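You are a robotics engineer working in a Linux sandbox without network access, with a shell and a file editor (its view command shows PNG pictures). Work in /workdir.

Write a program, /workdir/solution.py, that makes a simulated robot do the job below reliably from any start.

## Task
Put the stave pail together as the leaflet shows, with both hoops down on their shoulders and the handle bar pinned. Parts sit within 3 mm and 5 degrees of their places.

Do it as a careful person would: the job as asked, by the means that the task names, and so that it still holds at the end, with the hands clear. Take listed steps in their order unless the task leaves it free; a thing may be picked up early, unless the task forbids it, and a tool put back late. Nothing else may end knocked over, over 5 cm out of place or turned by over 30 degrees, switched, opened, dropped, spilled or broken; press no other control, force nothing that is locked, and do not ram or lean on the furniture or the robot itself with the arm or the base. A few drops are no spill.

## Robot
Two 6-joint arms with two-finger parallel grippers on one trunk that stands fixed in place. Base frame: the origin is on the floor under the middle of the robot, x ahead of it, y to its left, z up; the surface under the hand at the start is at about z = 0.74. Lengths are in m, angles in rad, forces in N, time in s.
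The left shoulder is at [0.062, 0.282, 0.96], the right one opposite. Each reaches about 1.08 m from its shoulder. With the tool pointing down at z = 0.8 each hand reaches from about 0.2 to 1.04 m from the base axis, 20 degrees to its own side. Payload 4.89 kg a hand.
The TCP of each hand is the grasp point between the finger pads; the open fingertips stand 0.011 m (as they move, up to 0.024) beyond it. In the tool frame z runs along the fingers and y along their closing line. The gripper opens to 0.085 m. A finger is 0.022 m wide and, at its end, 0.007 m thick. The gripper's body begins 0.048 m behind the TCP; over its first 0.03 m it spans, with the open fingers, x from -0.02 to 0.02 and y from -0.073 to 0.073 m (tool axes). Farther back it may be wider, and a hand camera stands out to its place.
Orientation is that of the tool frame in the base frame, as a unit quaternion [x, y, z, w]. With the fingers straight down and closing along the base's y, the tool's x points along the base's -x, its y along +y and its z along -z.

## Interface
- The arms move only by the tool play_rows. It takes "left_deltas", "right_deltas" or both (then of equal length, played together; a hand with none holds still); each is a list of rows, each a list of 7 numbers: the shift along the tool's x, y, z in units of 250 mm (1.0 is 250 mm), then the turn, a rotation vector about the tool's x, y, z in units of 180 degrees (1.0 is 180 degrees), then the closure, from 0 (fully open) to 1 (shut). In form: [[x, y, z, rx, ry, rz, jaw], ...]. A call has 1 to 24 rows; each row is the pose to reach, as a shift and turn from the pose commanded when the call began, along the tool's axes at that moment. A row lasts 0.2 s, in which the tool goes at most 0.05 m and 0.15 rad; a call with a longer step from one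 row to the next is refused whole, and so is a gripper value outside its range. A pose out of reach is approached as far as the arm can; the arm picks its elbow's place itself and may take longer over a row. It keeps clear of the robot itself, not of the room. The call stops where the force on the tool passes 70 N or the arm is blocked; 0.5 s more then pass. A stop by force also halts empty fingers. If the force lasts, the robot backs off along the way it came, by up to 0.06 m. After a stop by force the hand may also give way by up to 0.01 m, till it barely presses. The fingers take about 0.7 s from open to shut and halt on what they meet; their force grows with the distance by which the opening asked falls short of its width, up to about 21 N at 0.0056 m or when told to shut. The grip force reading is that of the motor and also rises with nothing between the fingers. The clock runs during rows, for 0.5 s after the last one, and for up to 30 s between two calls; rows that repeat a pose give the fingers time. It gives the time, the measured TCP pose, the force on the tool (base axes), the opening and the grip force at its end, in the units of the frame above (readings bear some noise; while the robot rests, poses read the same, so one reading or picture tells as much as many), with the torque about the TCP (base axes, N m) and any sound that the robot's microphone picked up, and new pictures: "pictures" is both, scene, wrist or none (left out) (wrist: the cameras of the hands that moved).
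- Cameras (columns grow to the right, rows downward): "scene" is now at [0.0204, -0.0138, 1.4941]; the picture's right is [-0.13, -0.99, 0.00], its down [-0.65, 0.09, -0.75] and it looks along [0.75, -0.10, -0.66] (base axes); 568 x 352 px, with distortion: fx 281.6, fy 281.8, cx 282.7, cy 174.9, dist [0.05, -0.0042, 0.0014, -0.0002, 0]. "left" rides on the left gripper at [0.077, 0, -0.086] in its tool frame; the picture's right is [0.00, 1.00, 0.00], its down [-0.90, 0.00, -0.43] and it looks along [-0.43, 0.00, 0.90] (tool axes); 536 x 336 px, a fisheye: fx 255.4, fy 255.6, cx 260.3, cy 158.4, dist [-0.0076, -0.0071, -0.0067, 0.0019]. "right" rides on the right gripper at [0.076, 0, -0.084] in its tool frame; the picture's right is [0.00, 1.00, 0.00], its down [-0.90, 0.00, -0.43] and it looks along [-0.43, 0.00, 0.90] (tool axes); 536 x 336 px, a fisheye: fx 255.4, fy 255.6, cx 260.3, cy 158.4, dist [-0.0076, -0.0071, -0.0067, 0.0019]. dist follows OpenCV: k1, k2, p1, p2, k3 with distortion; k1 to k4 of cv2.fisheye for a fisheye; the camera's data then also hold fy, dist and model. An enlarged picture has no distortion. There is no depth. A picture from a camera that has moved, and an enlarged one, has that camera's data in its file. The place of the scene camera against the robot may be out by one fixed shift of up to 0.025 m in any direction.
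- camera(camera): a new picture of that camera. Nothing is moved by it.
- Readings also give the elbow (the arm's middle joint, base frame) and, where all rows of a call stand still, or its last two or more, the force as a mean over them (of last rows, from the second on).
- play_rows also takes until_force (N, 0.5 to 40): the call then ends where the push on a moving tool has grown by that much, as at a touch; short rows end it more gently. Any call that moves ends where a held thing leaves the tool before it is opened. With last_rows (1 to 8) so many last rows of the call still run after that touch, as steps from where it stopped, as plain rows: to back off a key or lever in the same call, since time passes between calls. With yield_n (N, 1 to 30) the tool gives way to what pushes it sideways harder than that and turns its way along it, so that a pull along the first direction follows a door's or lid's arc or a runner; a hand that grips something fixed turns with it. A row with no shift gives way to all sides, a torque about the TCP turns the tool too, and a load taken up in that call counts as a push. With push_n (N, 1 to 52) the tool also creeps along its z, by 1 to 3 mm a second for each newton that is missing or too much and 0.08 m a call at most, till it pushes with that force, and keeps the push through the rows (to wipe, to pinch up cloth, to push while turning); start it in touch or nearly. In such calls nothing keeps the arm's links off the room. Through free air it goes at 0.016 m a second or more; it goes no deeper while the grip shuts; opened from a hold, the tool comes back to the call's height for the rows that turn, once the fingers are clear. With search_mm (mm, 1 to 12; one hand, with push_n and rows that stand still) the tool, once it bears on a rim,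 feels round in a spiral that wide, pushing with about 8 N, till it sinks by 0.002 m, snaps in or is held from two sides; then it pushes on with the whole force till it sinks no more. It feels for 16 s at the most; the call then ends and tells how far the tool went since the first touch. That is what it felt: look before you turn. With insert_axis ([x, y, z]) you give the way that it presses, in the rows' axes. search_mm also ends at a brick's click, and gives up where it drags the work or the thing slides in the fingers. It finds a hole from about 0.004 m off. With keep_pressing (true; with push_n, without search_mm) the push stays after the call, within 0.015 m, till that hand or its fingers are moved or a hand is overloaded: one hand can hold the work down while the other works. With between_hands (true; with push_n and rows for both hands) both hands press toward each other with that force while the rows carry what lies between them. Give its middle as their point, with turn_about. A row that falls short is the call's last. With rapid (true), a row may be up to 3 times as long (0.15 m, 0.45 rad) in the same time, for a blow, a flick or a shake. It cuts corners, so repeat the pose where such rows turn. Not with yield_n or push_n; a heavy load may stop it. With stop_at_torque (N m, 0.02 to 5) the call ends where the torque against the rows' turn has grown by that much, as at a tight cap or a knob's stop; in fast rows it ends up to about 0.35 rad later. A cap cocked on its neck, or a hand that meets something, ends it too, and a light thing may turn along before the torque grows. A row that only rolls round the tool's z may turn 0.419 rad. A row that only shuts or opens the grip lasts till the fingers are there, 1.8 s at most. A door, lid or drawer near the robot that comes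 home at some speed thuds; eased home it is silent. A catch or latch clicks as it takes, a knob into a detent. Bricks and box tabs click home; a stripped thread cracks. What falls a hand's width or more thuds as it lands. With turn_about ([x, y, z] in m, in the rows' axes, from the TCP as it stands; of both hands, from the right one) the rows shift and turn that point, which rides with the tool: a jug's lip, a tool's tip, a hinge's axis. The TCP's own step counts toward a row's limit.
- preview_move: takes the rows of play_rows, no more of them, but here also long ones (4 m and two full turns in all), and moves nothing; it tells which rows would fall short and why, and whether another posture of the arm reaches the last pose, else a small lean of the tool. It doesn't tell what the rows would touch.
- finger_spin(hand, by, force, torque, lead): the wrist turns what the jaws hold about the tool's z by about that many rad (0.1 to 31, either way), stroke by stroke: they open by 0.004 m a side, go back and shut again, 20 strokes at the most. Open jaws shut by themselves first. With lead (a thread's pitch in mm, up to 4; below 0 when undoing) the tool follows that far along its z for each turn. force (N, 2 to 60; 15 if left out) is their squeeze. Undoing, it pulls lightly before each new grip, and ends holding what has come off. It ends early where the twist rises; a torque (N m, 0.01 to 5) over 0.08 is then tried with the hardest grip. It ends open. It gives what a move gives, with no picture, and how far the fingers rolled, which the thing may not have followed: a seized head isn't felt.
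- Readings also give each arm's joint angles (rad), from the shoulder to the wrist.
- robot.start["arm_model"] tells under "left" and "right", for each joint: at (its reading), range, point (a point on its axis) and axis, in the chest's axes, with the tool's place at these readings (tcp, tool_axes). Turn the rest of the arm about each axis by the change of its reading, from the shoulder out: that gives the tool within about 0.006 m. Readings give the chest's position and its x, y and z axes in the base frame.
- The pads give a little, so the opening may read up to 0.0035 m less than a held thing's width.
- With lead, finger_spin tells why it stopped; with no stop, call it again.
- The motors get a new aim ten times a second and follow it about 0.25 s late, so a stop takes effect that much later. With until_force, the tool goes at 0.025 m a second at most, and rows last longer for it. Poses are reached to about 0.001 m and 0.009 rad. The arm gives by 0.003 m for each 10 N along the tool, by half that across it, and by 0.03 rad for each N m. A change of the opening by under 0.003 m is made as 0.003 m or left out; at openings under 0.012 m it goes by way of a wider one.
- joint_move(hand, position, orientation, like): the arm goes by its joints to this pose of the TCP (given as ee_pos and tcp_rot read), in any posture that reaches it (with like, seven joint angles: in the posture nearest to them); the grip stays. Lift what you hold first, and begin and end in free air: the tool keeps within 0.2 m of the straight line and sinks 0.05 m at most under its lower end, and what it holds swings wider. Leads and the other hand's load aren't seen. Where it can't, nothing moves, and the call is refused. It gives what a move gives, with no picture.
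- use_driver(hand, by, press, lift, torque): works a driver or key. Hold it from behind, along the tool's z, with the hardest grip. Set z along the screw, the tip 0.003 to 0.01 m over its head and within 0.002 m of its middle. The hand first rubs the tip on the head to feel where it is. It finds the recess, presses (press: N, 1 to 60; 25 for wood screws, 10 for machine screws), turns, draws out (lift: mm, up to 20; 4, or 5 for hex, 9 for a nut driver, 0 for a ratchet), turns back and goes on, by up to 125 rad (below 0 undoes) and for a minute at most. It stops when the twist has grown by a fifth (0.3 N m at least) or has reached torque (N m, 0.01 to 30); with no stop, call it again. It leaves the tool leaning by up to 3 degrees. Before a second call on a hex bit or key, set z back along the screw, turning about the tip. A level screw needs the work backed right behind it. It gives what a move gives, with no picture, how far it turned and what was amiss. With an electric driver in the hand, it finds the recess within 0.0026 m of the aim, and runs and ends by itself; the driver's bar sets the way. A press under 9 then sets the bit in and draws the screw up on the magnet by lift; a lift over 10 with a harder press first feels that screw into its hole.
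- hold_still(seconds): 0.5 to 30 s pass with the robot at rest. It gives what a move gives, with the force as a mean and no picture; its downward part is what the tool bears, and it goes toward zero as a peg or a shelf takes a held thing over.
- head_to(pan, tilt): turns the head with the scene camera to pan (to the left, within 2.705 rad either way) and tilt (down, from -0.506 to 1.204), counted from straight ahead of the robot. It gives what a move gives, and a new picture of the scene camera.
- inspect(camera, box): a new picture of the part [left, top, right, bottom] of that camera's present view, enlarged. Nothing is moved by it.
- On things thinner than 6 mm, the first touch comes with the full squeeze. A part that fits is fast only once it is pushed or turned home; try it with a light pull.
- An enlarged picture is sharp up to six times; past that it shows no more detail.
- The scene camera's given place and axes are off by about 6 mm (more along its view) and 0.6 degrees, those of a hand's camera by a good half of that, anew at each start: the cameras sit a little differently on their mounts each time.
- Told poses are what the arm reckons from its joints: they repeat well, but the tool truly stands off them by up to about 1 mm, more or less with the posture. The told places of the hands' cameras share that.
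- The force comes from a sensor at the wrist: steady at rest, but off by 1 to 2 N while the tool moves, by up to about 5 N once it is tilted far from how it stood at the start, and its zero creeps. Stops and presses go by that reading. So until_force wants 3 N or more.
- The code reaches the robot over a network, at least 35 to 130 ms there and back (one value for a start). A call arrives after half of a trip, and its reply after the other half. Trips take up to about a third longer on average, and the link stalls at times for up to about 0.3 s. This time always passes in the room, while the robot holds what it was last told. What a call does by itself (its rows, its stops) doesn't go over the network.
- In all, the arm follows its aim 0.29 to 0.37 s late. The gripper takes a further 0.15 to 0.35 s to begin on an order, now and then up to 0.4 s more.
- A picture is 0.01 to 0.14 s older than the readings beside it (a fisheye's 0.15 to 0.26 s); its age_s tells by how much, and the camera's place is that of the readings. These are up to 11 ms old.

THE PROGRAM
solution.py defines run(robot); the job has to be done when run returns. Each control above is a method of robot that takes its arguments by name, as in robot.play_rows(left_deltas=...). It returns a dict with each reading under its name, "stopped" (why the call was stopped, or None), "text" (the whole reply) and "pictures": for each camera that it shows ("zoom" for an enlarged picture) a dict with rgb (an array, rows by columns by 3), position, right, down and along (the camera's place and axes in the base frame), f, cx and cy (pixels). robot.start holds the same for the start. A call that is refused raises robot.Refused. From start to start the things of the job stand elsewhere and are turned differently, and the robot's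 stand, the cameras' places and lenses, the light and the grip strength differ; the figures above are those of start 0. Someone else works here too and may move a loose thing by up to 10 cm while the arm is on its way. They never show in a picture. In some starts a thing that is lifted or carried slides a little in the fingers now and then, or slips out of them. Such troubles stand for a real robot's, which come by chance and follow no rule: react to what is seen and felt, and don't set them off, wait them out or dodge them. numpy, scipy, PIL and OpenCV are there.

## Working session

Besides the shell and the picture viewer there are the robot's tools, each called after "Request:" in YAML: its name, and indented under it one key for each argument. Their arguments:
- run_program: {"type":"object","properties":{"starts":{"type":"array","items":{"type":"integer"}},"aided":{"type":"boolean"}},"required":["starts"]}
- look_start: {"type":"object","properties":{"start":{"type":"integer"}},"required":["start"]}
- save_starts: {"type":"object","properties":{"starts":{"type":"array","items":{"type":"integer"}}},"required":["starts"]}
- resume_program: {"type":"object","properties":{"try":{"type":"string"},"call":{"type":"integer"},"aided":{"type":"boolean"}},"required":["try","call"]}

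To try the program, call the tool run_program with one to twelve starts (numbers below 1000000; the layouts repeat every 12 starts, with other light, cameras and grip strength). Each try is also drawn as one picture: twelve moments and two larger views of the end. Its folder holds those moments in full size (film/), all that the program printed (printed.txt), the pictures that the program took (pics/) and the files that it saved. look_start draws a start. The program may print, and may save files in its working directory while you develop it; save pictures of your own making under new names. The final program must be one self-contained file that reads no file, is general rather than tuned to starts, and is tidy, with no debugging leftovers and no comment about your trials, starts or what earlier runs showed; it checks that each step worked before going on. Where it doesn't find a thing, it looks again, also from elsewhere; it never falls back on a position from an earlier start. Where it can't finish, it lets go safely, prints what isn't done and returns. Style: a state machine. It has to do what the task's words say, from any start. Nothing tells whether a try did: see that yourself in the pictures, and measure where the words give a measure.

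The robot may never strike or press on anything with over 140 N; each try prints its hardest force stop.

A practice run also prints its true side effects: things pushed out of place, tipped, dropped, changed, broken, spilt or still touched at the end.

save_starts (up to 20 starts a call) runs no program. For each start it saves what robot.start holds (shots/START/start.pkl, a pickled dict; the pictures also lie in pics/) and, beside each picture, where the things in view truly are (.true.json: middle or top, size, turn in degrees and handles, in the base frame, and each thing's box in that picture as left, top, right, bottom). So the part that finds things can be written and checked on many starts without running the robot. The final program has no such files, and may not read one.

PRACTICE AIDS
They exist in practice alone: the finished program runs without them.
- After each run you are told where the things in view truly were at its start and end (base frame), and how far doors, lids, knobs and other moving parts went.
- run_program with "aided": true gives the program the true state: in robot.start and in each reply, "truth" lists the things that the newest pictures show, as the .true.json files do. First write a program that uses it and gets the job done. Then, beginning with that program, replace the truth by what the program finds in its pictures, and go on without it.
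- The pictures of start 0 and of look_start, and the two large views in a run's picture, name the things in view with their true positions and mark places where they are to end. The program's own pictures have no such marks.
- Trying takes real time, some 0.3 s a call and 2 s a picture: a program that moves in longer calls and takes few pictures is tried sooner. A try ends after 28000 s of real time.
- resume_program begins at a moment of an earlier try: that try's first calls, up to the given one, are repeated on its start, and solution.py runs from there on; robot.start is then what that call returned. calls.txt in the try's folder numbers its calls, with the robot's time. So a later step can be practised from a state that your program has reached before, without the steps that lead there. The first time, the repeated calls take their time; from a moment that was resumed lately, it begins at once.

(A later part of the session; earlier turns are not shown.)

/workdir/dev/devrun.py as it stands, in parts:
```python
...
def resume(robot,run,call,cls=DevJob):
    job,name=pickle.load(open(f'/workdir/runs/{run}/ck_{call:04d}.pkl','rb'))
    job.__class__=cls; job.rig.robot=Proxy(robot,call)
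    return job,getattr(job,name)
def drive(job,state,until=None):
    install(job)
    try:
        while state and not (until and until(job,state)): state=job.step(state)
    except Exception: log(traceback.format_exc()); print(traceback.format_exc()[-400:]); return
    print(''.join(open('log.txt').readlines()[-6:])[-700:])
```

```bash
cd /workdir; cat src/f_grasp.py
```

```text
from e_motion import *  # dev

# ------------------------------------------------------------------- grasps

class Grasp:
    """The tool's pose in a part's frame. With a `final` grasp the part can be put in its place."""

    def __init__(self, tip, along, closing, width, cost, final):
        self.T = pose(tip - along * fingertip(width), np.column_stack([np.cross(closing, along), closing, along]))
        self.width, self.cost, self.final = width, cost, final


def both_ways(tip, along, closing, width, cost, final=False):
    return [Grasp(np.asarray(tip, float), along, side * closing, width, cost, final) for side in (1, -1)]


def degrees(*angles):
    return [math.radians(a) * side for a in angles for side in ((1, -1) if a else (1,))]


def stave_grasps(kind):
    top, long = STAVE_LENGTH[kind], kind == "long"
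    thick = STAVE_RADII - APOTHEM
    wide = 2 * STAVE_RADII * math.sin(FACET / 2) - 0.4 * MM
    weight = 0.455 * top
    grasps = []
    for tilt in degrees(0, 15, 30, 45, 60, 75, 90):
        along = np.array([math.sin(tilt), 0, -math.cos(tilt)])
        reach = (15 if long else 13 - 3 * abs(math.sin(2 * tilt))) * MM
        for aside in np.array([0, 4, -4, 8, -8]) * MM:
            centre = np.array([aside, thick[2] / 2, top - (22 if long else 14) * MM])
            grasps += both_ways(centre + reach * along, along, EY, thick[2], 1.2 * tilt ** 2 + 50 * abs(aside), True)
    for lean in degrees(0, 15, 30, 45):
        for face in (1, -1):
            along = np.array([0, face * math.cos(lean), math.sin(lean)])
            for z in np.array([22, 55, 70, 100] if long else [15, 30, 55, 65]) * MM:
                for deep in np.array([10, 7, 5, 3, 0.5]) * MM:
                    cost = 12 * abs(z - weight) + lean ** 2 + 150 * max(7 * MM - deep, 0)
                    grasps += both_ways([0, 7 * MM + face * (deep - 11 * MM * abs(math.sin(lean))), z], along, EX,
                                        wide[np.searchsorted(SHOULDERS, z)], cost)
        along = np.array([0, math.sin(lean), -math.cos(lean)])
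        grasps += both_ways([0, 5 * MM, top - 12 * MM] + 10 * MM * along, along, EX, wide[2], 1 + lean ** 2)
    for lean in degrees(0, 15, 30, 45, 60, 90, 120, 135, 150, 165) + [math.pi]:
        along = np.array([math.cos(lean), 0, math.sin(lean)])
        for section, z in enumerate(np.array([20, 65, 106][:2 + long]) * MM):
            for deep in np.array([12, 4, -4]) * MM:
                if math.sin(lean) > -0.8 and (abs(math.sin(lean)) < 0.6 or section == 0):
                    cost = 12 * abs(z - weight) + 50 * (12 * MM - deep)
                    grasps += both_ways([0, thick[section] / 2, z] + deep * along, along, EY, thick[section], cost)
    return grasps


def crown_grasps(kind):
    """Shallow grasps on the top of a stave that stands in the pail."""
    thick, grasps = STAVE_RADII[2] - APOTHEM, []
    for tilt in degrees(0, 15, 30):
        along = np.array([math.sin(tilt), 0, -math.cos(tilt)])
        tip = [0, thick / 2, STAVE_LENGTH[kind] - 10.5 * MM + 9 * MM * abs(math.sin(tilt))]
        grasps += both_ways(tip, along, EY, thick, 4 * tilt ** 2)
    return grasps


def brace_grasps():
    """Across the top of a long stave in the pail, clear of the bar and of a hand on the bar's head."""
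    grasps = []
    for lean in degrees(20, 30, 45):
        along, across = np.array([[0, math.sin(lean), -math.cos(lean)], [0, math.cos(lean), math.sin(lean)]])
        corner = STAVE_LENGTH["long"] * EZ + np.array([0, 11, -18] if lean > 0 else [0, 18, -24]) * MM
        grasps += both_ways(corner - 11 * MM * across, along, EX, 38 * MM, 0.0)
    return grasps


PINCH = {"wide": 11 * MM, "narrow": 9 * MM}


def rim_grasps(radius, height, depth, faces):
    grasps = []
    for out in map(heading, np.arange(24) * math.pi / 12):
        for face in faces:
            for tilt in degrees(0, 20):
                along = -face * EZ * math.cos(tilt) + np.cross(EZ, out) * math.sin(tilt)
                z = height / 2 + face * (height / 2 - depth + 11 * MM * abs(math.sin(tilt)))
                grasps += both_ways((radius - MM) * out + z * EZ, along, out, 2 * MM, 8 * tilt ** 2, True)
    return grasps


def bar_grasps():
    grasps = []
    for face in (1, -1):
        for tilt in np.radians([0, 10, 20, 30]):
            along = np.array([math.sin(tilt), 0, -face * math.cos(tilt)])
            z = -face * (4.7 * MM - 11 * MM * math.sin(tilt))
            x = BAR_NECK - 3.5 * MM - 11 * MM * math.cos(tilt)
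            grasps += both_ways([x, 0, z], along, EY, 30 * MM, 5 * tilt ** 2, True)
    for closing, down in ((EY, EZ), (EY, -EZ), (EZ, EY), (EZ, -EY)):
        for tilt in degrees(0, 30):
            for x in (0.0, -0.03, 0.03, 0.06):
                tip = x * EX + (4.5 * MM - 11 * MM * abs(math.sin(tilt))) * down
                grasps += both_ways(tip, down * math.cos(tilt) + EX * math.sin(tilt), closing, BAR_SIDE,
                                    10 * abs(x) + tilt ** 2)
    return grasps


def pin_grasps():
    grasps = []
    for out in map(heading, np.arange(24) * math.pi / 12):
        closing = np.cross(EZ, out)
        grasps += both_ways((PIN_SHAFT + 15 * MM) * EZ, -EZ, closing, 2 * PIN_HEAD_R, 0.0, True)
        for tilt, deep in itertools.product(np.radians([35, 45, 55, 65, 75]), (5.2 * MM, 4 * MM)):
            tip = (11 * MM * math.cos(tilt) - deep) * out + (PIN_SHAFT + 3 * MM + 11 * MM * math.sin(tilt)) * EZ
            grasps += both_ways(tip, -out * math.sin(tilt) - EZ * math.cos(tilt), closing, 2 * PIN_HEAD_R,
                                300 * (5.2 * MM - deep), True)
    return grasps


GRASPS = {kind: stave_grasps(kind) for kind in STAVE_LENGTH}
GRASPS.update({kind: rim_grasps(*HOOPS[kind], PINCH[kind], (1, -1)) for kind in HOOPS})
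GRASPS.update(bottom=rim_grasps(RIM, RIM_TOP, 12 * MM, (1,)), bar=bar_grasps(), pin=pin_grasps())


# ------------------------------------------------------------------ planning

class Seat:
    """A place for a part, the poses by which it gets there from free air, and how the other hand has to help."""

    def __init__(self, name, way, cost=0.0, helper=None):
        self.name, self.way, self.cost, self.helper = name, np.array(way), cost, helper


class Choice:
    def __init__(self, cost, **fields):
        self.cost = cost
        self.__dict__.update(fields)


def cheapest(options, examine, bound=math.inf, patience=40):
    """The best choice among (least cost, option) pairs, which `examine` turns into a choice or into None."""
    best = None
    for floor, option in sorted(options, key=lambda pair: pair[0]):
        patience -= best is not None
        if floor >= bound or patience < 0:
            break
        choice = examine(option)
        if choice and floor + choice.cost < bound:
            best = choice
            bound = best.cost = floor + choice.cost
    return best


def tightness(clearance):
    """What a small clearance costs."""
    return math.inf if clearance < 1.2 * MM else max(0.0, 7 * MM - clearance) ** 2 / (3 * MM) ** 2


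def strain(q):
    """What awkward postures cost: a nearly straight elbow, a wrist near its limits."""
    over = lambda value, limit: np.maximum(value - limit, 0)
    return (3 * over(-q[..., 2], -0.5) + over(np.abs(q[..., 4] - math.pi / 2), 0.5) + 0.04 * np.abs(q[..., 5])
            + 2 * over(np.abs(q[..., 5]), 2.8) + over(np.abs(q[..., 1] + q[..., 2] - q[..., 3]), 0.8))


def backed(T, distance):
    return T @ pose(-distance * EZ)


def covered(space, thing):
    """Whether something lies on the thing."""
    near = space.points[space.tree.query_ball_point(thing.middle, thing.shape.radius + 0.03)]
    near = near[near[:, 2] > thing.skin[:, 2].min() + 0.008]
    lifted = [thing.shape.depths(apply(inv(shifted(thing.T, up * EZ)), near)).min(1) for up in (0, 0.006, 0.014, 0.03)]
    return ((np.min(lifted[1:], 0) < -2.5 * MM) & (lifted[0] > -1.5 * MM)).sum() > 5


def pick_options(world, arm, thing, grasps):
    """The grasps that the arm reaches from above, with what they cost."""
    if not grasps:
        return []
    T = thing.T @ np.reshape([g.T for g in grasps], (-1, 4, 4))
    q, ok = arm.kin.inverse(T)
    ok &= (T[:, 2, 2] < -0.3) & arm.kin.inverse(backed(T, 0.05))[1] & arm.kin.inverse(pose(0.03 * EZ) @ T)[1]
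    cost = strain(q) + 1.5 * (1 + T[:, 2, 2])
    return [(cost[k] + grasps[k].cost, grasps[k]) for k in np.nonzero(ok)[0]]


def examine_pick(space, arm, thing, grasp):
    T = thing.T @ grasp.T
    corners = apply(T, gripper_corners(grasp.width + 8 * MM))
    if space.world.room_gaps(corners).min() < 1.3 * MM:
        return None
    closed = min(space.hand_gap(T, grasp.width, 7 * MM), space.hand_gap(shifted(T, 0.025 * EZ), grasp.width, 7 * MM))
    if closed < 1.2 * MM or space.arm_gaps(arm.kin, arm.joints(T), OPEN)[0] < 0.012:
        return None

    def examine(play):
        gaps = [space.hand_gap(backed(T, back), grasp.width + play, 7 * MM) for back in (0, 0.02, 0.05)]
        return Choice(tightness(min(closed, *gaps)), arm=arm, thing=thing, grasp=grasp, opening=grasp.width + play)

    return cheapest([(0.0, 20 * MM), (0.3, 13 * MM), (1.5, 8 * MM)], examine)


class Stance:
    """An arm imagined at a pose."""

    def __init__(self, arm, T, width):
        self.arm, self.T, self.width = arm, T, width
        self.balls = arm_balls(arm.kin.forward(arm.joints(T))[1])[0]
        self.space = Space(World(), beside=self)

    def leaves_room(self, arm, T, width, least=3 * MM):
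        return (arm is not self.arm and self.space.arm_gaps(arm.kin, arm.joints(T), width)[0] > 0.015
                and self.space.hand_gap(T, width) > least and self.space.hand_gap(backed(T, 0.04), width) > 2 * least)


def plan_holds(world, arms, thing, grasps):
    """All ways to take hold of a thing where it stands, best first."""
    space, holds = Space(world, [thing]), []
    for arm in arms:
        for cost, grasp in pick_options(world, arm, thing, grasps):
            hold = examine_pick(space, arm, thing, grasp)
            if hold and hold.cost < math.inf:
                hold.cost += cost
                hold.stance = Stance(arm, thing.T @ grasp.T, grasp.width)
                holds.append(hold)
    return sorted(holds, key=lambda hold: hold.cost)


RELEASE = 9 * MM


def plan_seat(space, arm, shape, grip, width, seats, bound=math.inf):
    """The best seat for a part that the tool holds with the pose `grip` in the part's frame."""
    def examine(seat):
        tools = seat.way @ grip
        if seat.helper and not all(seat.helper.stance.leaves_room(arm, T, width) for T in tools[::-1]):
            return None
        if space.load_gap(shape, seat.way[0]) < 6 * MM:
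            return None
        if space.arm_gaps(arm.kin, arm.kin.inverse(tools)[0], width).min() < 0.012:
            return None
        gaps = [space.hand_gap(T, width, 7 * MM) for T in tools[:-1]]
        gaps += [space.hand_gap(backed(tools[-1], back), width + RELEASE, 7 * MM) for back in (0, 0.03)]
        gaps.append(space.world.room_gaps(apply(tools[-1], gripper_corners(width))).min() + 4 * MM)
        return Choice(tightness(min(gaps)) / 2, seat=seat)

    options = []
    ends = np.array([[seat.way[0] @ grip, seat.way[-1] @ grip, backed(seat.way[-1] @ grip, 0.04)] for seat in seats])
    q, ok = arm.kin.inverse(ends)
    for seat, rows, fine in zip(seats, q.reshape(-1, 3, 6), ok.reshape(-1, 3)):
        if fine.all() and np.ptp(rows, axis=0).max() < 1.0:
            options.append((seat.cost + strain(rows).max(), seat))
    return cheapest(options, examine, bound, 8)


def hands_apart(giving, taking):
    """The least clearance between two grippers on one part, as the second comes and the first leaves."""
    near = gripper_skin(round(giving.width / MM) + 10)
    gaps = [gripper_gaps(apply(inv(backed(taking.T, a)) @ backed(giving.T, b), near[::3]), taking.width + 20 * MM).min()
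            for a, b in ((0, 0), (0.04, 0), (0, 0.04))]
    return min(gaps)


def takers(space, arm, thing, seats):
    """The final grasps with which the arm could seat the thing, best first."""
    found = []
    for grasp in sorted((g for g in GRASPS[thing.kind] if g.final), key=lambda g: g.cost):
        if len(found) >= 12:
            break
        seating = plan_seat(space, arm, thing.shape, grasp.T, grasp.width, seats)
        if seating:
            found.append((grasp.cost + seating.cost, grasp))
    return sorted(found, key=lambda pair: pair[0])


RELAY = 4.0


def plan_fetch(world, arms, things, seats, absent=()):
    """The best thing to take next, with which arm and grasp, be it straight to a seat or by way of the other hand."""
    best = None
    spaces = {thing: Space(world, [thing, *absent]) for thing in things}
    things = [thing for thing in things if not covered(spaces[thing], thing)]
    for relay, thing, arm in itertools.product((False, True), things, arms):
        space, bound = spaces[thing], best.cost if best else math.inf
        options = pick_options(world, arm, thing, [g for g in GRASPS[thing.kind] if g.final != relay])
        options = [(cost + relay * RELAY, grasp) for cost, grasp in options if cost + relay * RELAY < bound]
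        seconds = takers(space, arms[1 - arms.index(arm)], thing, seats) if relay and options else []

        def examine(grasp):
            pick = examine_pick(space, arm, thing, grasp)
            if pick and relay:
                rest = next((cost for cost, second in seconds if hands_apart(grasp, second) > 8 * MM), math.inf)
            else:
                seating = pick and plan_seat(space, arm, thing.shape, grasp.T, grasp.width, seats)
                rest = seating.cost if seating else math.inf
            if pick:
                pick.cost += rest
            return pick

        if seconds or not relay:
            best = cheapest(options, examine, bound) or best
    return best


def plan_relay(world, giver, taker, seats, places):
    """Where the giver should hold out its load, and how the taker should grasp it."""
    thing = giver.load
    space = Space(world, [thing])
    giving = Choice(0, T=inv(giver.grip), width=giver.width)
    turns = Rotation.random(1500, random_state=0).as_matrix()
    held = np.array([[pose(place - R @ thing.shape.middle, R) for R in turns] for place in places]).reshape(-1, 4, 4)

    def postures(arm, T):
        q, ok = arm.kin.inverse(T)
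        return q, np.where(ok & arm.kin.inverse(backed(T, 0.07))[1], strain(q) + 2 * (1 + T[:, 2, 2]) ** 2, math.inf)

    first, first_cost = postures(giver, held @ giving.T)
    first_cost += 0.1 * np.abs(first - giver.joints(giver.T)).sum(1)

    def examine(grasp):
        apart = hands_apart(giving, grasp)
        second, second_cost = postures(taker, held @ grasp.T)
        total = first_cost + second_cost
        for k in np.argsort(total)[:40 * (apart > 5 * MM)]:
            if (total[k] < math.inf and space.gaps(giver.kin, first[k], OPEN, apply(giver.grip, thing.shape.sparse))[0] >= MARGIN
                    and space.gaps(taker.kin, second[k], OPEN)[0] >= MARGIN
                    and Stance(giver, held[k] @ giving.T, giver.width).leaves_room(taker, held[k] @ grasp.T, grasp.width)):
                return Choice(total[k] + tightness(apart / 2), held=held[k], grasp=grasp)
        return None

    return cheapest(takers(space, taker, thing, seats), examine, patience=5)
```

```bash
cd /workdir; cat src/h_job.py
```

```text
from f_grasp import *  # dev

# --------------------------------------------------------------------- pail

LONG_SLOTS, FAR_SLOTS, NEAR_SLOTS = (0, 6), (7, 8, 9, 10, 11), (1, 2, 3, 4, 5)
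STEPS = [("long", LONG_SLOTS), ("short", FAR_SLOTS), ("short", NEAR_SLOTS),
         ("wide", ("wide",)), ("narrow", ("narrow",)), ("bar", ("bar",)), ("pin", ("pin",))]
STAVE_TOP = FLOOR + STAVE_LENGTH["short"]
HOOP_Z = {"wide": FLOOR + SHOULDERS[0], "narrow": FLOOR + SHOULDERS[1]}
BAR_Y = STAVE_RADII[2] + 1.5 * MM + BAR_NECK


class Pail:
    """The bottom and the parts put on it so far. The bottom's y points to the left long stave."""

    def __init__(self, bottom):
        self.bottom = bottom
        self.parts = {}

    @property
    def members(self):
        return [self.bottom, *self.parts.values()]

    @property
    def points(self):
        return np.vstack([t.skin[::60] for t in self.members])

    def landmarks(self, kind):
        """What a hand's camera should take in to line up a part of this kind."""
        if kind in STAVE_LENGTH:
            return self.bottom.skin[::200]
        if kind == "pin":
            return apply(self.parts["bar"].T, cuboid((0.03, BAR_END), (-0.02, 0.02), (0,)))
        return apply(self.bottom.T, layers((polygon(STAVE_RADII[2], 12), STAVE_TOP), (polygon(STAVE_RADII[2], 2, math.pi / 2), 0.19)))

    def next_step(self):
        for kind, slots in STEPS:
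            free = [slot for slot in slots if slot not in self.parts]
            if free:
                return kind, free
        return None, []

    def place(self, slot):
        """Where the part for a slot is to end."""
        T = self.bottom.T
        if slot in HOOPS:
            return T @ pose(HOOP_Z[slot] * EZ)
        if slot == "bar":
            return T @ pose([0, BAR_Y, FLOOR + EYE_Z], rot(-math.pi / 2 * EZ))
        if slot == "pin":
            return pose(apply(self.parts["bar"].T, BAR_HOLE * EX) + (BAR_SIDE / 2 - PIN_SHAFT) * EZ, T[:3, :3])
        return T @ turned(slot * FACET * EZ) @ pose([0, APOTHEM + 0.4 * MM, FLOOR])

    @property
    def staves(self):
        return {slot: part for slot, part in self.parts.items() if part.kind in STAVE_LENGTH}

    def stray(self, slot):
        """How far a stave is from its place: at its middle, or about half of that at its top."""
        stave = self.parts[slot]
        marks = np.array([stave.shape.middle, stave.shape.middle * [1, 1, 2]])
        return (np.linalg.norm(apply(stave.T, marks) - apply(self.place(slot), marks), axis=1) * [1, 0.55]).max()

    def bar_pose(self):
        """The bar's place, in line with the holes as they now stand."""
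        T = self.place("bar")
        left, right = (apply(self.parts[slot].T, np.array([0, 5 * MM, EYE_Z])) for slot in LONG_SLOTS)
        along = unit(right - left)
        return pose(left + along * (along @ (T[:3, 3] - left)), frame(along, T[:3, 2])[:, [2, 1, 0]] * [1, -1, 1])

    def stave_seats(self, slot, free):
        T = self.place(slot)
        hover = T @ pose(19 * MM * EZ)
        beside = [self.parts.get((slot + side) % FACETS) for side in (1, -1)]
        cost = 3.0 * (all(beside) and len(free) > 1) + 1.0 * (not any(p and p.kind == "long" for p in beside))
        starts = [(hover @ pose([0, 0.025, 0.006]), 0.4), (hover @ pose(0.115 * EZ), 0.8)]
        if not any(beside):
            starts.append((hover @ pose(0.012 * EZ), 0.0))
        for side, part in zip((1, -1), beside):
            if any(beside) and not part:
                starts.append((self.place(slot + 0.5 * side) @ pose(0.027 * EZ), 0.0))
        return [Seat(slot, [start, hover, T], cost + extra) for start, extra in starts]

    def seats(self, kind, free):
        if kind in STAVE_LENGTH:
            return [seat for slot in free for seat in self.stave_seats(slot, free)]
        T = self.place(kind)
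        if kind == "bar":
            travel = BAR_END - BAR_Y + STAVE_RADII[2]
            ends = [T, T @ turned(math.pi * EX)]
            return [Seat(kind, [end @ pose(-(travel + back) * EX) for back in (0.015, 0.004)] + [end]) for end in ends]
        ends = [T @ turned(k * math.pi / 12 * EZ) for k in range(24)]
        if kind == "pin":
            return [Seat(kind, [shifted(end, (PIN_SHAFT + up) * EZ) for up in (0.02, 0.004)] + [end]) for end in ends]
        height = HOOPS[kind][1]
        heights = [FLOOR + STAVE_LENGTH["long"] + 0.012, STAVE_TOP + 0.004, STAVE_TOP + 0.0035 + PINCH[kind] - height]
        ends += [end @ pose(height * EZ, rot(math.pi * EX)) for end in ends]
        return [Seat(kind, [shifted(end, (z - HOOP_Z[kind]) * EZ) for z in heights]) for end in ends]


# ------------------------------------------------------------- state machine

IN_HAND = (0.004, 0.0005, 0.004, 0.02, 0.08, 0.02)
NUDGED = (0.004, 0.004, 0.0003, 0.002, 0.002, 0.03)
LEANING = (0.001, 0.0005, 0.0003, 0.04, 0.012, 0.02)
RESTING = (0.001, 0.001, 0.001, 0.004, 0.004, 0.001)
ASTRAY = 1.6 * MM
SEEN = 0.4


class Job:
    """Each state is a method that does one step and gives the next state."""

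    def __init__(self, robot):
        self.rig = Rig(robot)
        self.world = World()
        self.pail = None
        self.plan = None
        self.arm = None
        self.mended = 0

    def run(self):
        state = self.survey
        while state:
            state = state()

    # ---- helpers

    def space(self, arm, skip=()):
        return Space(self.world, [arm.load, *skip], self.rig.other(arm))

    def travel(self, arm, goal):
        if max(gap(arm.T, goal)) > 0.002:
            self.rig.run(arm, Route(self.space(arm), arm, goal).rows())

    def make_room(self, arm):
        other = self.rig.other(arm)
        self.travel(other, home_pose(other))

    def stand_off(self, arm, T, direction, distances):
        """The first pose along a direction that is well clear of the things, else the farthest that can be had."""
        space, best = self.space(arm), shifted(T, distances[0] * direction)
        carried = apply(arm.grip, arm.load.shape.sparse) if arm.load else None
        width = arm.width if arm.load else arm.opening
        before = -math.inf
        for distance in distances:
            goal = shifted(T, distance * direction)
            clearance = space.gaps(arm.kin, arm.joints(goal), width, carried)[0][0]
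            if not arm.reaches(goal) or clearance < min(before - MM, 5 * MM):
                break
            best, before = goal, clearance
            if clearance > 0.016:
                break
        return best

    def look(self, arm, points, context=np.zeros((0, 3))):
        """Enlarged views of the points from all cameras; the far ones take in the context too."""
        wide = np.vstack([points, context])
        return self.rig.zoom(arm.side, points) + self.rig.zoom("scene", wide) + self.rig.zoom(self.rig.other(arm).side, wide)

    def held(self, arm):
        return Unknown([arm.load], IN_HAND, arm.T @ pose(0.01 * EZ))

    def measure_load(self, arm, with_pail=False):
        """Find how the load lies in the hand, and where the pail stands against it."""
        load = arm.load
        unknowns = [self.held(arm)]
        if with_pail:
            unknowns.append(Unknown(self.pail.members, NUDGED))
            views = self.look(arm, np.vstack([load.skin[::20], self.pail.landmarks(load.kind)]), self.pail.points)
        else:
            views = self.look(arm, load.skin[::20])
        adjust(unknowns, views, self.world.things, (6, 4, 2.5, 1.5, 1.2, 1.0), "jitter")
        arm.grip = inv(arm.T) @ load.T
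        if load.score < SEEN:
            raise Trouble(f"the {load.kind} part is not seen in the hand")
        return views

    def grasp(self, arm, thing, grasp, T):
        self.rig.slide(arm, backed(T, 0.022))
        if self.rig.feel(arm, T, force=6):
            raise Trouble(f"the fingers met something on the way to the {thing.kind} part")
        self.rig.set_jaws(arm, 0.0)
        if abs(arm.width - grasp.width) > 3 * MM:
            raise Trouble(f"the fingers did not close on the {thing.kind} part")

    def release(self, arm, play=RELEASE):
        arm.load = None
        self.rig.set_jaws(arm, arm.width + play)
        self.rig.slide(arm, self.stand_off(arm, arm.T, -arm.T[:3, 2], (0.04, 0.06, 0.09, 0.12)))

    def seats(self):
        kind, free = self.pail.next_step()
        seats = self.pail.seats(kind, free)
        if kind == "bar":
            holds = plan_holds(self.world, self.rig.arms, self.pail.parts[0], brace_grasps())
            seats = [Seat(kind, seat.way, hold.cost, hold) for seat in seats for hold in holds]
        return seats

    def take_hold(self, hold):
        """Grip a stave where it stands in the pail."""
        arm, stave = hold.arm, hold.thing
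        arm.opening = hold.opening
        T = stave.T @ hold.grasp.T
        self.travel(arm, self.stand_off(arm, T, -T[:3, 2], (0.04, 0.08, 0.12)))
        self.measure_pail(self.look(arm, stave.skin[::20], self.pail.points))
        self.grasp(arm, stave, hold.grasp, stave.T @ hold.grasp.T)
        arm.load, arm.grip = stave, inv(hold.grasp.T)

    def set_upright(self, arm):
        slot = next(slot for slot, part in self.pail.parts.items() if part is arm.load)
        self.rig.feel(arm, arm.holding(self.pail.place(slot)), force=12)

    def measure_pail(self, views):
        """Find the pail, and then each of its parts by itself."""
        pail, things = self.pail, self.world.things
        adjust([Unknown(pail.members, NUDGED)], views, things, COARSE[1:], "jitter")
        for slot, stave in pail.staves.items():
            tries = []
            for lean in (0, 0.03, 0.06, 0.09, -0.02):
                stave.T = pail.place(slot) @ turned(lean * EX)
                tries.append((fit(stave, views, things, FINE, LEANING, stave.T) - 2 * abs(lean), stave.T))
            stave.T = max(tries, key=lambda pair: pair[0])[1]
        unknowns = [Unknown([pail.bottom], NUDGED)] + [Unknown([t], LEANING, t.T) for t in pail.staves.values()]
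        unknowns += [Unknown([t], RESTING if t.kind in HOOPS else FREE) for t in pail.members[len(unknowns):]]
        adjust(unknowns, views, things, FINE[1:], "jitter")

    # ---- states

    def choose(self):
        kind, free = self.pail.next_step()
        if not kind:
            return self.finish
        loose = [t for t in self.world.of_kind(kind) if t not in self.pail.members]
        self.plan = plan_fetch(self.world, self.rig.arms, loose, self.seats())
        if not self.plan:
            raise Trouble(f"no {kind} part can be taken")
        self.arm = self.plan.arm
        return self.pick

    def pick(self):
        arm, thing, grasp = self.arm, self.plan.thing, self.plan.grasp
        self.make_room(arm)
        arm.opening = self.plan.opening
        start = self.stand_off(arm, thing.T @ grasp.T, -(thing.T @ grasp.T)[:3, 2], (0.05, 0.08, 0.11, 0.14))
        self.travel(arm, start)
        views = self.look(arm, thing.skin[::20])
        adjust([Unknown([thing], (0.004, 0.004, 0.001, 0.01, 0.01, 0.08))], views, self.world.things, camera="jitter")
        if thing.score < SEEN:
            raise Trouble(f"the {thing.kind} part is not where it was")
        T = thing.T @ grasp.T
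        self.rig.slide(arm, backed(T, gap(start, T)[0]))
        self.grasp(arm, thing, grasp, T)
        arm.load, arm.grip = thing, inv(grasp.T)
        self.rig.slide(arm, self.stand_off(arm, arm.T, EZ, (0.03, 0.06, 0.1, 0.14)))
        self.measure_load(arm)
        return self.carry if grasp.final else self.hand_over

    def hand_over(self):
        giver, taker, thing = self.arm, self.rig.other(self.arm), self.arm.load
        x = self.world.table[0, 0] + 0.1
        places = [np.array([x, self.pail.bottom.T[1, 3] + y, 1.02]) for y in (-0.17, 0.17)]
        relay = plan_relay(self.world, giver, taker, self.seats(), places)
        if not relay:
            raise Trouble("no way to hand the part over")
        self.travel(giver, giver.holding(relay.held))
        taker.opening = relay.grasp.width + 20 * MM
        self.travel(taker, backed(thing.T @ relay.grasp.T, 0.06))
        views = self.look(giver, thing.skin[::20]) + self.rig.zoom(taker.side, thing.skin[::20])
        adjust([self.held(giver)], views, self.world.things, camera="jitter")
        giver.grip = inv(giver.T) @ thing.T
        T = thing.T @ relay.grasp.T
        self.rig.slide(taker, backed(T, 0.06))
        self.grasp(taker, thing, relay.grasp, T)
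        giver.load, taker.load, taker.grip = None, thing, inv(relay.grasp.T)
        self.rig.set_jaws(giver, giver.width + 12 * MM)
        self.rig.slide(giver, backed(giver.T, 0.06))
        self.arm = taker
        self.make_room(taker)
        self.measure_load(taker)
        return self.carry

    def carry(self):
        arm = self.arm
        seating = plan_seat(Space(self.world, [arm.load]), arm, arm.load.shape, inv(arm.grip), arm.width, self.seats())
        if not seating:
            raise Trouble("the part can't be seated as it is held")
        self.way = inv(self.pail.bottom.T) @ seating.seat.way
        self.slot, self.helper = seating.seat.name, seating.seat.helper
        self.travel(arm, arm.holding(seating.seat.way[0]))
        self.measure_load(arm, with_pail=True)
        return {"wide": self.lay_hoop, "narrow": self.lay_hoop, "bar": self.thread_bar, "pin": self.set_pin}.get(self.slot, self.set_stave)

    def goal(self, k):
        return self.arm.holding(self.pail.bottom.T @ self.way[k])

    def set_stave(self):
        arm, stave = self.arm, self.arm.load
        self.rig.slide(arm, self.goal(0), step=0.01)
        self.rig.feel(arm, self.goal(1), shifted(self.goal(2), -2 * MM * EZ), force=6)
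        high = stave.T[2, 3] - self.pail.place(self.slot)[2, 3]
        if high > 2.5 * MM:
            raise Trouble("the stave stops short of the groove's floor")
        return self.let_go()

    def let_go(self, play=RELEASE):
        part = self.arm.load
        self.release(self.arm, play)
        part.T = self.pail.place(self.slot) if self.slot not in ("bar", "pin") else part.T
        self.pail.parts[self.slot] = part
        return self.inspect

    def inspect(self):
        pail = self.pail
        self.measure_pail(self.look(self.arm, pail.points[::4] if "wide" in pail.parts else pail.landmarks("short"), pail.points))
        self.slot = max(pail.staves, key=pail.stray)
        if pail.stray(self.slot) > ASTRAY and len(pail.parts) in (2, 7, 12, 13, 14, 15) and self.mended < 5:
            self.mended += 1
            return self.spread if self.slot in LONG_SLOTS and "wide" in pail.parts else self.straighten
        return self.choose

    def straighten(self):
        stave = self.pail.parts[self.slot]
        holds = plan_holds(self.world, self.rig.arms, stave, crown_grasps(stave.kind))
        if not holds:
            raise Trouble("a stave stands askew and can't be reached")
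        self.arm = holds[0].arm
        self.make_room(self.arm)
        self.take_hold(holds[0])
        self.set_upright(self.arm)
        return self.let_go()

    def spread(self):
        """Under the hoops one long stave follows the other, so both are set upright together."""
        holds = [plan_holds(self.world, self.rig.arms, self.pail.parts[slot], brace_grasps()) for slot in LONG_SLOTS]
        pairs = [(a, b) for a, b in itertools.product(*holds) if a.stance.leaves_room(b.arm, b.stance.T, OPEN, 0.012)]
        if not pairs:
            raise Trouble("the long staves lean and can't be reached")
        pair = min(pairs, key=lambda pair: pair[0].cost + pair[1].cost)
        self.make_room(pair[0].arm)
        for hold in pair:
            self.take_hold(hold)
        for arm in self.rig.arms:
            self.set_upright(arm)
        for arm in self.rig.arms:
            self.release(arm)
        return self.inspect

    def lay_hoop(self):
        arm = self.arm
        self.rig.slide(arm, self.goal(0), step=0.01)
        if self.rig.feel(arm, self.goal(1)):
            raise Trouble("the hoop meets the long staves")
        self.measure_load(arm, with_pail=True)
        if self.rig.feel(arm, self.goal(1), self.goal(2)):
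            raise Trouble("the hoop meets the short staves")
        return self.let_go(37 * MM)

    def thread_bar(self):
        arm, helper = self.arm, self.helper.arm
        self.take_hold(self.helper)
        self.set_upright(helper)
        self.rig.slide(arm, self.goal(0), self.goal(1), step=0.01)
        stave = helper.load
        views = self.look(arm, np.vstack([arm.load.skin[::20], stave.skin[::40]]), self.pail.points)
        rest = [t for t in self.pail.members if t is not stave]
        adjust([self.held(arm), Unknown([stave], LEANING, stave.T), Unknown(rest, NUDGED)], views, self.world.things, FINE, "jitter")
        for hand in (arm, helper):
            hand.grip = inv(hand.T) @ hand.load.T
        lined_up = self.pail.bar_pose() @ inv(self.pail.place("bar"))
        way = [lined_up @ self.goal(k) for k in (1, 2)]
        self.rig.slide(arm, way[0], step=0.005)
        if self.rig.feel(arm, way[1], force=9) and gap(arm.T, way[1])[0] > 2 * MM:
            raise Trouble("the bar sticks")
        self.let_go()
        self.release(helper)
        return self.inspect

    def set_pin(self):
        arm, pin = self.arm, self.arm.load
        self.rig.slide(arm, self.goal(0), self.goal(1), step=0.01)
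        self.measure_load(arm, with_pail=True)
        self.rig.feel(arm, self.goal(1), shifted(self.goal(2), -1 * MM * EZ), force=4)
        if pin.T[2, 3] - self.pail.place("pin")[2, 3] > 2.5 * MM:
            raise Trouble("the pin stops short")
        return self.let_go()

    def finish(self):
        for arm in self.rig.arms:
            self.travel(arm, home_pose(arm))
        return None
```

```bash
cd /workdir; cat dev/devrun.py dev/common.py dev/show.py dev/raw.py; cat dev/lg; cat solution.py; cat runs/013_start10/solution.py; cat dev/oracle10.py
```

```text
"""Dev harness: logs, checkpoints for resume_program, oracle survey."""
import sys, os, time, pickle, traceback, glob, importlib
sys.path.insert(0,'/workdir/src'); sys.path.insert(0,'/workdir/dev')
import h_job, d_fit, e_motion
from h_job import *
np.set_printoptions(precision=4,suppress=True,linewidth=200)
LOG=None; T0=time.process_time()
def log(*a):
    global LOG
    if LOG is None: LOG=open('log.txt','a')
    print(*a,file=LOG,flush=True)
class Proxy:
    def __init__(s,robot,n=0): s.r=robot; s.n=n; s.start=robot.start; s.Refused=robot.Refused; s.clock=0; s.truth=None; s.last=None
    def __getattr__(s,name):
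        if name.startswith('__'): raise AttributeError(name)
        f=getattr(s.r,name)
        def call(**k):
            s.n+=1; r=f(**k); s.clock=r.get('clock',s.clock)
            if r.get('truth'): s.truth=r['truth']
            if 'clock' in r: s.last=r
            if r.get('stopped'): log('   stop',s.n,r['stopped'][:150])
            snd=[l for l in r['text'].split('\n') if 'sound' in l or 'heard' in l or 'microphone' in l]
            if snd: log('   SOUND',s.n,snd)
            return r
        return call
def slim(v):
    import copy
    w=copy.copy(v); w.cache={k:x for k,x in v.cache.items() if k=='gain'}; return w
View.__getstate__=lambda s:{**s.__dict__,'cache':{k:x for k,x in s.cache.items() if k=='gain'}}
def _thing_state(s): return {**s.__dict__,'shape':None if s.kind in SHAPES else s.shape}
def _thing_set(s,d): s.__dict__.update(d); s.shape=s.shape or SHAPES[s.kind]
Thing.__getstate__=_thing_state; Thing.__setstate__=_thing_set
Rig.__getstate__=lambda s:{**s.__dict__,'robot':None}
def mm(d): return (np.asarray(d)*1000).round(1)
def install(job):
    """log every adjust with pictures"""
    orig=d_fit.adjust
    def adj(unknowns,views,others=(),*a,**k):
        if not job.verbose: return orig(unknowns,views,others,*a,**k)
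        n=job.rig.robot.n
        pickle.dump((unknowns,views,list(others),a,k),open(f'adj_{n:04d}.pkl','wb'))
        r=orig(unknowns,views,others,*a,**k)
        log(f'   adj {n}',len(views),'views',' | '.join(f'{u.things[0].kind} {mm(twist(u.start,u.pivot))} s={u.things[0].score:.2f} v={u.things[0].visible:.0f}' for u in unknowns[:3]))
        return r
    h_job.adjust=adj
class DevJob(Job):
    verbose=True
    def step(s,state):
        r=s.rig.robot
        pickle.dump((s,state.__name__),open(f'ck_{r.n:04d}.pkl','wb'))
        extra=''
        if state.__name__=='pick': p=s.plan; extra=f'{p.arm.side} {p.thing.kind} {p.thing.middle.round(3)} final={p.grasp.final} cost={p.cost:.1f} along={p.grasp.T[:3,2].round(2)} open={p.opening*1000:.0f}'
        if state.__name__.startswith(('set_','straighten')): extra=f'slot {s.slot}'
        log(f'[{r.n}] t={r.clock:.0f} cpu={time.process_time()-T0:.0f} {state.__name__} {extra}')
        nxt=state()
        if state.__name__=='inspect': log('   stray',{k:round(float(s.pail.stray(k))*1000,1) for k in s.pail.staves},{k:round(float(v.score),2) for k,v in s.pail.parts.items() if k not in s.pail.staves})
        if r.truth and state.__name__ in('inspect','thread_bar'): log('   truth',[(t['name'][:4],t['centre'],t['tilt']) for t in r.truth if t['name'] in('long stave','pail bottom','handle bar')])
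        return nxt
def resume(robot,run,call,cls=DevJob):
    job,name=pickle.load(open(f'/workdir/runs/{run}/ck_{call:04d}.pkl','rb'))
    job.__class__=cls; job.rig.robot=Proxy(robot,call)
    return job,getattr(job,name)
def drive(job,state,until=None):
    install(job)
    try:
        while state and not (until and until(job,state)): state=job.step(state)
    except Exception: log(traceback.format_exc()); print(traceback.format_exc()[-400:]); return
    print(''.join(open('log.txt').readlines()[-6:])[-700:])
import sys,pickle,json,time; sys.path.insert(0,'/workdir/src'); sys.path.insert(0,'/workdir/dev')
from d_fit import *
from sheet import sheet
np.set_printoptions(precision=4,suppress=True,linewidth=160)
def toolT(p,h): return pose(p['state'][h+'_ee_pos'], Rotation.from_quat(p['state'][h+'_tcp_rot']).as_matrix())
_s=pickle.load(open('/workdir/shots/0/start.pkl','rb'))
KIN={h:Kinematics(_s['arm_model'][h],pose([0,0,0.96])) for h in('left','right')}
def balls(p): return [b for h in KIN for b in zip(arm_balls(KIN[h].forward(np.array(p['state'][h+'_joint angles'])[Kinematics.JOINTS])[1])[0],BALL_RADII)]
def load(run):
    L=pickle.load(open(f'/workdir/runs/{run}/log.pkl','rb')); M={'left':Mount(0.004,0.007),'right':Mount(0.004,0.007),'scene':Mount(0.02,0.012)}
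    V=[]
    for p in L:
        v=View(p,M[p['cam']],[(toolT(p,h),p['state'][h+'_gripper_width']) for h in ('left','right')],balls(p)); v.cam=p['cam']; v.tag=p['tag']; v.truth=p.get('truth'); v.state=p['state']; V.append(v)
    return V,M
def truth(i):
    seen={}
    for c in ['scene','left','right']:
        for t in json.load(open(f'/workdir/shots/{i}/pics/000_{c}.true.json'))['things']: seen[(t['name'],tuple(t['centre']))]=t
    return list(seen.values())
def ortho(v,z,xr=(1.3,0.2),yr=(0.9,-0.9),s=0.002):
    x=np.arange(xr[0],xr[1],-s); y=np.arange(yr[0],yr[1],-s)
    P=np.stack(np.broadcast_arrays(x[:,None],y[None,:],z),-1)
    return sample(v.rgb,v.project(P))
def save(im): cv2.imwrite('/workdir/v/a.png',np.ascontiguousarray(im[:,:,::-1]))

def draw(v,things,others=(),scale=1,col=None,img=None):
    im=cv2.resize(v.rgb if img is None else img,None,fx=scale,fy=scale,interpolation=cv2.INTER_CUBIC)
    m=cv2.resize(unmasked(v),im.shape[1::-1],interpolation=cv2.INTER_NEAREST); im[cv2.Canny(m,50,100)>0]=(255,0,255)
    for t in things:
        for o in outlines(t,[v],list(things)+list(others)):
            s=o.support(); px=o.locate()[1]
            for p,q in zip(px,s):
                c=col or ((0,255,255) if q>0.5 else (0,0,255))
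                x,y=((p+0.5)*scale-0.5).round().astype(int)
                im[y:y+1+2*(scale>1),x:x+1+2*(scale>1)]=c
    return im
KIND={'pail bottom':'bottom','short stave':'short','long stave':'long','wide hoop':'wide','narrow hoop':'narrow','handle bar':'bar'}
def from_truth(t):
    k=KIND[t['name']]; R=rot(EZ*math.radians(t['yaw']+(180 if 'stave' in t['name'] else 0)))
    return Thing(k,pose(np.array(t['centre'])-R@SHAPES[k].middle,R))
"""show.py RUN call[,call..] [height]: redo logged adjusts and draw them"""
import sys; sys.path.insert(0,'/workdir/dev')
from devrun import *
from common import draw,save
def panel(run,n,H=420,redo=True):
    unknowns,views,others,a,k=pickle.load(open(f'/workdir/runs/{run}/adj_{n:04d}.pkl','rb'))
    if redo: d_fit.adjust(unknowns,views,others,*a,**k)
    th=[t for u in unknowns for t in u.things]; ims=[]
    for v in views:
        im=draw(v,th,others,scale=2); ims.append(cv2.resize(im,(im.shape[1]*H//im.shape[0],H),interpolation=cv2.INTER_AREA))
    im=np.hstack(ims); cv2.putText(im,str(n),(3,14),0,0.5,(255,255,0),1); return im
def grid(ims,W=1700):
    rows=[[]]
    for im in ims:
        if sum(i.shape[1] for i in rows[-1])+im.shape[1]>W and rows[-1]: rows.append([])
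        rows[-1].append(im)
    rows=[np.hstack(r) for r in rows]; w=max(r.shape[1] for r in rows)
    return np.vstack([np.pad(r,((0,0),(0,w-r.shape[1]),(0,0))) for r in rows])
if __name__=='__main__':
    H=int(sys.argv[3]) if len(sys.argv)>3 else 420
    save(grid([panel(sys.argv[1],int(n),H) for n in sys.argv[2].split(',')]))
"""raw.py RUN call:view,call:view [H]: logged pictures without overlay"""
import sys; sys.path.insert(0,'/workdir/dev')
from devrun import *
from show import grid
from common import save
H=int(sys.argv[3]) if len(sys.argv)>3 else 520; ims=[]
for it in sys.argv[2].split(','):
    n,k=map(int,it.split(':')); im=pickle.load(open(f'/workdir/runs/{sys.argv[1]}/adj_{n:04d}.pkl','rb'))[1][k].rgb
    im=cv2.resize(im,(im.shape[1]*H//im.shape[0],H),interpolation=cv2.INTER_CUBIC); cv2.putText(im,it,(3,14),0,0.5,(255,255,0),1); ims.append(im)
save(grid(ims,1900))
#!/bin/bash
# lg RUN [lines]
cut -c1-${3:-200} /workdir/runs/$1*/log.txt | grep -v "^ *File\|^    " | sed 's/the force on the tool changed by as much.*/touch/' | tail -${2:-30}
import sys
sys.path.insert(0,'/workdir/dev')
from devrun import *
def run(robot):
    job,state=resume(robot,'024_start10',363); s=job; rig=s.rig; R=rig.robot
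    def snap(tag):
        rig.picture('scene')
        print(tag,s.arm.force,[round((t['centre'][1]-0.017)*1000) for t in R.truth if t['name'] in('long stave','wide hoop','narrow hoop')],[t['centre'][2] for t in R.truth if t['name'] in('long stave',)])
    stave=s.pail.parts[0]
    space = Space(s.world, [stave])
    options = [(cost, (arm, grasp)) for arm in rig.arms for cost, grasp in pick_options(s.world, arm, stave, crown_grasps(stave.kind))]
    plan = cheapest(options, lambda option: examine_pick(space, option[0], stave, option[1]))
    arm = s.arm = plan.arm; s.make_room(arm); arm.opening = 0.04; T = stave.T @ plan.grasp.T
    s.travel(arm, s.stand_off(arm, T, -T[:3, 2], (0.04, 0.08, 0.12))); snap('near')
    arm.grip=inv(plan.grasp.T); P=stave.T.copy()
    at=lambda lean: arm.holding(P@turned(lean*EX))
    rig.slide(arm,T)
    for lean in (0.03,0.05,0.08):
        rig.set_jaws(arm,0); snap('grasped')
        rig.slide(arm,at(lean),step=0.005); snap(lean)
        rig.set_jaws(arm,0.055); snap('open'); rig.slide(arm,at(0))
    rig.set_jaws(arm,0); snap('grasped')
    for l in (-0.01,-0.02): rig.slide(arm,at(l),step=0.005); snap(l)
    rig.slide(arm,at(0)); 
    for up in (0.002,0.004,0): rig.slide(arm,shifted(at(0),up*EZ)); snap(f'up{up}')
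    rig.set_jaws(arm,0.03); snap('open')
import sys
sys.path.insert(0,'/workdir/dev')
from devrun import *
def run(robot):
    job=DevJob(Proxy(robot))
    K,MT=pickle.load(open('/workdir/dev/oracle10.pkl','rb'))
    for c in MT: job.rig.mounts[c].T=MT[c]
    w=job.world; w.things=[Thing(k,T) for k,T in K]; w.table=np.array([[0.45,-0.62],[1.15,0.68]])
    b=w.of_kind('bottom')[0]; b.T=b.T@turned(EZ*(wrap(yaw_of(b.T),FACET)-yaw_of(b.T))); job.pail=Pail(b)
    for c in('left','right','scene'): balanced(job.rig.lenses[c])
    drive(job,job.choose)
from common import *
V,M=load('006_start10')
V7,M7=load('007_start10')
K,MT=pickle.load(open('cal007c.pkl','rb'))
for c in M: M[c].T=MT[c]
print([k for k,_ in K])
th=[Thing(k,T_) for k,T_ in K if k not in('short','long')]
for t in truth(10):
    if 'stave' in t['name'] and t['tilt']==0: th.append(from_truth(t))
H=V[:-1]
adjust([Unknown([t],(0.002,0.002,0.0005,0.003,0.003,0.02)) for t in th],H+[v for v in V7 if 'full' not in v.tag and not setattr(v,'mount',M[v.cam])],camera='mount')
print({c:(twist(np.eye(4),M[c].T)*1000).round(1) for c in M})
best=[]
for a in range(0,360,15):
    for face in (1,-1):
        R=frame(heading(math.radians(a)),np.cross(face*EZ,heading(math.radians(a))))
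        t=Thing('long',pose(np.array([0.891,-0.195,0.755])-R@SHAPES['long'].middle,R))
        if abs(wrap(math.radians(a+49),math.pi))<0.3: fit(t,H,th); fit(t,H,th); best.append((t.score,a,face,t))
best.sort(key=lambda b:-b[0]); print([(round(b[0],2),b[1],b[2]) for b in best[:8]]); th.append(best[0][3]); print(best[0][3].T,best[0][3].middle)
r=[t for t in th if t.kind=='rack']; print([t.T[:3,3] for t in r])
if len(r)<2:
    t=Thing('rack',pose([0.76,-0.2,0.74],rot(EZ*1.4))); 
    c=[]
    for x in (0.75,0.77):
        for y in (-0.21,-0.19):
            u=t.at(pose([x,y,0.74],rot(EZ*1.4))); fit(u,H,th,(20,12,8,5,3,2),FLAT); c.append(u)
    t=max(c,key=lambda u:u.score); print(t.score,t.T[:3,3]); th.append(t)
for t in th:
    if t.kind in('short','long') and t.T[2,2]>0.9: print(round(fit(t,H,th,spread=FLAT),2),end=' ')
print(np.round(adjust([Unknown([t],(1e-5,)*6) for t in th],V[-1:],reaches=(30,20,12,8,5,4),camera='mount'),2),(twist(np.eye(4),M['scene'].T)*1000).round(1))
pickle.dump(([(t.kind,t.T) for t in th],{c:M[c].T for c in M}),open('oracle10.pkl','wb'))
sheet([draw(V[i],th) for i in (3,20,26)],'/workdir/v/a.png',3)
```

```bash
cd /workdir; cat > solution.py <<'E'
import sys
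sys.path.insert(0,'/workdir/dev')
from devrun import *
def run(robot):
    job,state=resume(robot,'024_start10',363); job.mended=0; drive(job,job.choose)
E
```

```text
(no output)
```

Request:
resume_program:
  try: "024_start10"
  call: 363
  aided: true

```text
start 10: the program ran to its end; ended at 661 s after 121 calls; force stops 0; side effects: none; picture: runs/026_start10/film.png
truly, at the start (base frame, m): pail bottom middle [0.689, 0.017, 0.754], turned -92.0 degrees; short stave middle [0.515, -0.171, 0.8], turned 173.0 degrees; short stave middle [0.846, -0.074, 0.8], turned 134.0 degrees; short stave middle [0.626, -0.144, 0.8], turned -139.0 degrees; long stave middle [0.891, -0.195, 0.755], turned -139.0 degrees; short stave middle [0.878, -0.003, 0.8], turned -44.0 degrees; short stave middle [0.831, -0.351, 0.8], turned -1.0 degrees; short stave middle [0.908, 0.351, 0.8], turned 24.0 degrees; short stave middle [0.858, 0.421, 0.8], turned 76.0 degrees; short stave middle [0.883, 0.294, 0.8], turned -20.0 degrees; long stave middle [0.874, 0.073, 0.829], turned 54.0 degrees; short stave middle [0.875, 0.186, 0.8], turned -102.0 degrees; short stave middle [0.813, 0.122, 0.8], turned 8.0 degrees; wide hoop middle [0.579, 0.304, 0.752], turned -4.0 degrees; narrow hoop middle [0.578, -0.296, 0.747], turned 176.0 degrees; handle bar middle [0.527, 0.04, 0.747], turned -112.0 degrees
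truly, at the end (base frame, m): pail bottom middle [0.689, 0.017, 0.754], turned -92.0 degrees; short stave middle [0.728, 0.078, 0.814], turned 148.0 degrees; short stave middle [0.655, 0.08, 0.814], turned -152.0 degrees; short stave middle [0.753, 0.051, 0.814], turned 118.0 degrees; long stave middle [0.693, 0.088, 0.843], turned 178.0 degrees; short stave middle [0.618, 0.018, 0.814], turned -92.0 degrees; short stave middle [0.724, -0.046, 0.814], turned 28.0 degrees; short stave middle [0.751, -0.02, 0.814], turned 58.0 degrees; short stave middle [0.626, -0.017, 0.814], turned -62.0 degrees; short stave middle [0.651, -0.044, 0.814], turned -32.0 degrees; long stave middle [0.688, -0.054, 0.843], turned -2.0 degrees; short stave middle [0.628, 0.054, 0.814], turned -122.0 degrees; short stave middle [0.761, 0.015, 0.814], turned 88.0 degrees; wide hoop middle [0.69, 0.016, 0.808], turned -4.0 degrees; narrow hoop middle [0.69, 0.017, 0.85], turned -105.0 degrees; handle bar middle [0.69, 0.01, 0.909], turned -92.0 degrees
   adj 482 3 views bottom [-0.  -0.4  0.   0.9  0.2 -0.3] s=0.82 v=160
   adj 482 3 views bottom [-0.4  0.2 -0.1  0.1  0.1 -0.9] s=0.82 v=157 | long [-0.  -0.  -0.   0.8  0.9 -0.7] s=0.62 v=159 | long [ 0.  -0.1  0.  -0.3 -1.6 -0.4] s=0.56 v=165
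   stray {6: 1.0, 0: 1.2, 11: 0.4, 7: 0.7, 9: 0.5, 8: 0.2, 10: 0.6, 5: 0.3, 1: 1.4, 4: 0.7, 2: 0.9, 3: 0.5} {'wide': 0.71, 'narrow': 0.68, 'bar': 0.84, 'pin': 0.83}
   truth [('pail', [0.689, 0.017, 0.754], 0), ('long', [0.693, 0.088, 0.843], 0), ('long', [0.688, -0.054, 0.843], 0), ('hand', [0.69, 0.01, 0.909], 0)]
[482] t=653 cpu=37 choose 
[482] t=653 cpu=37 finish
```

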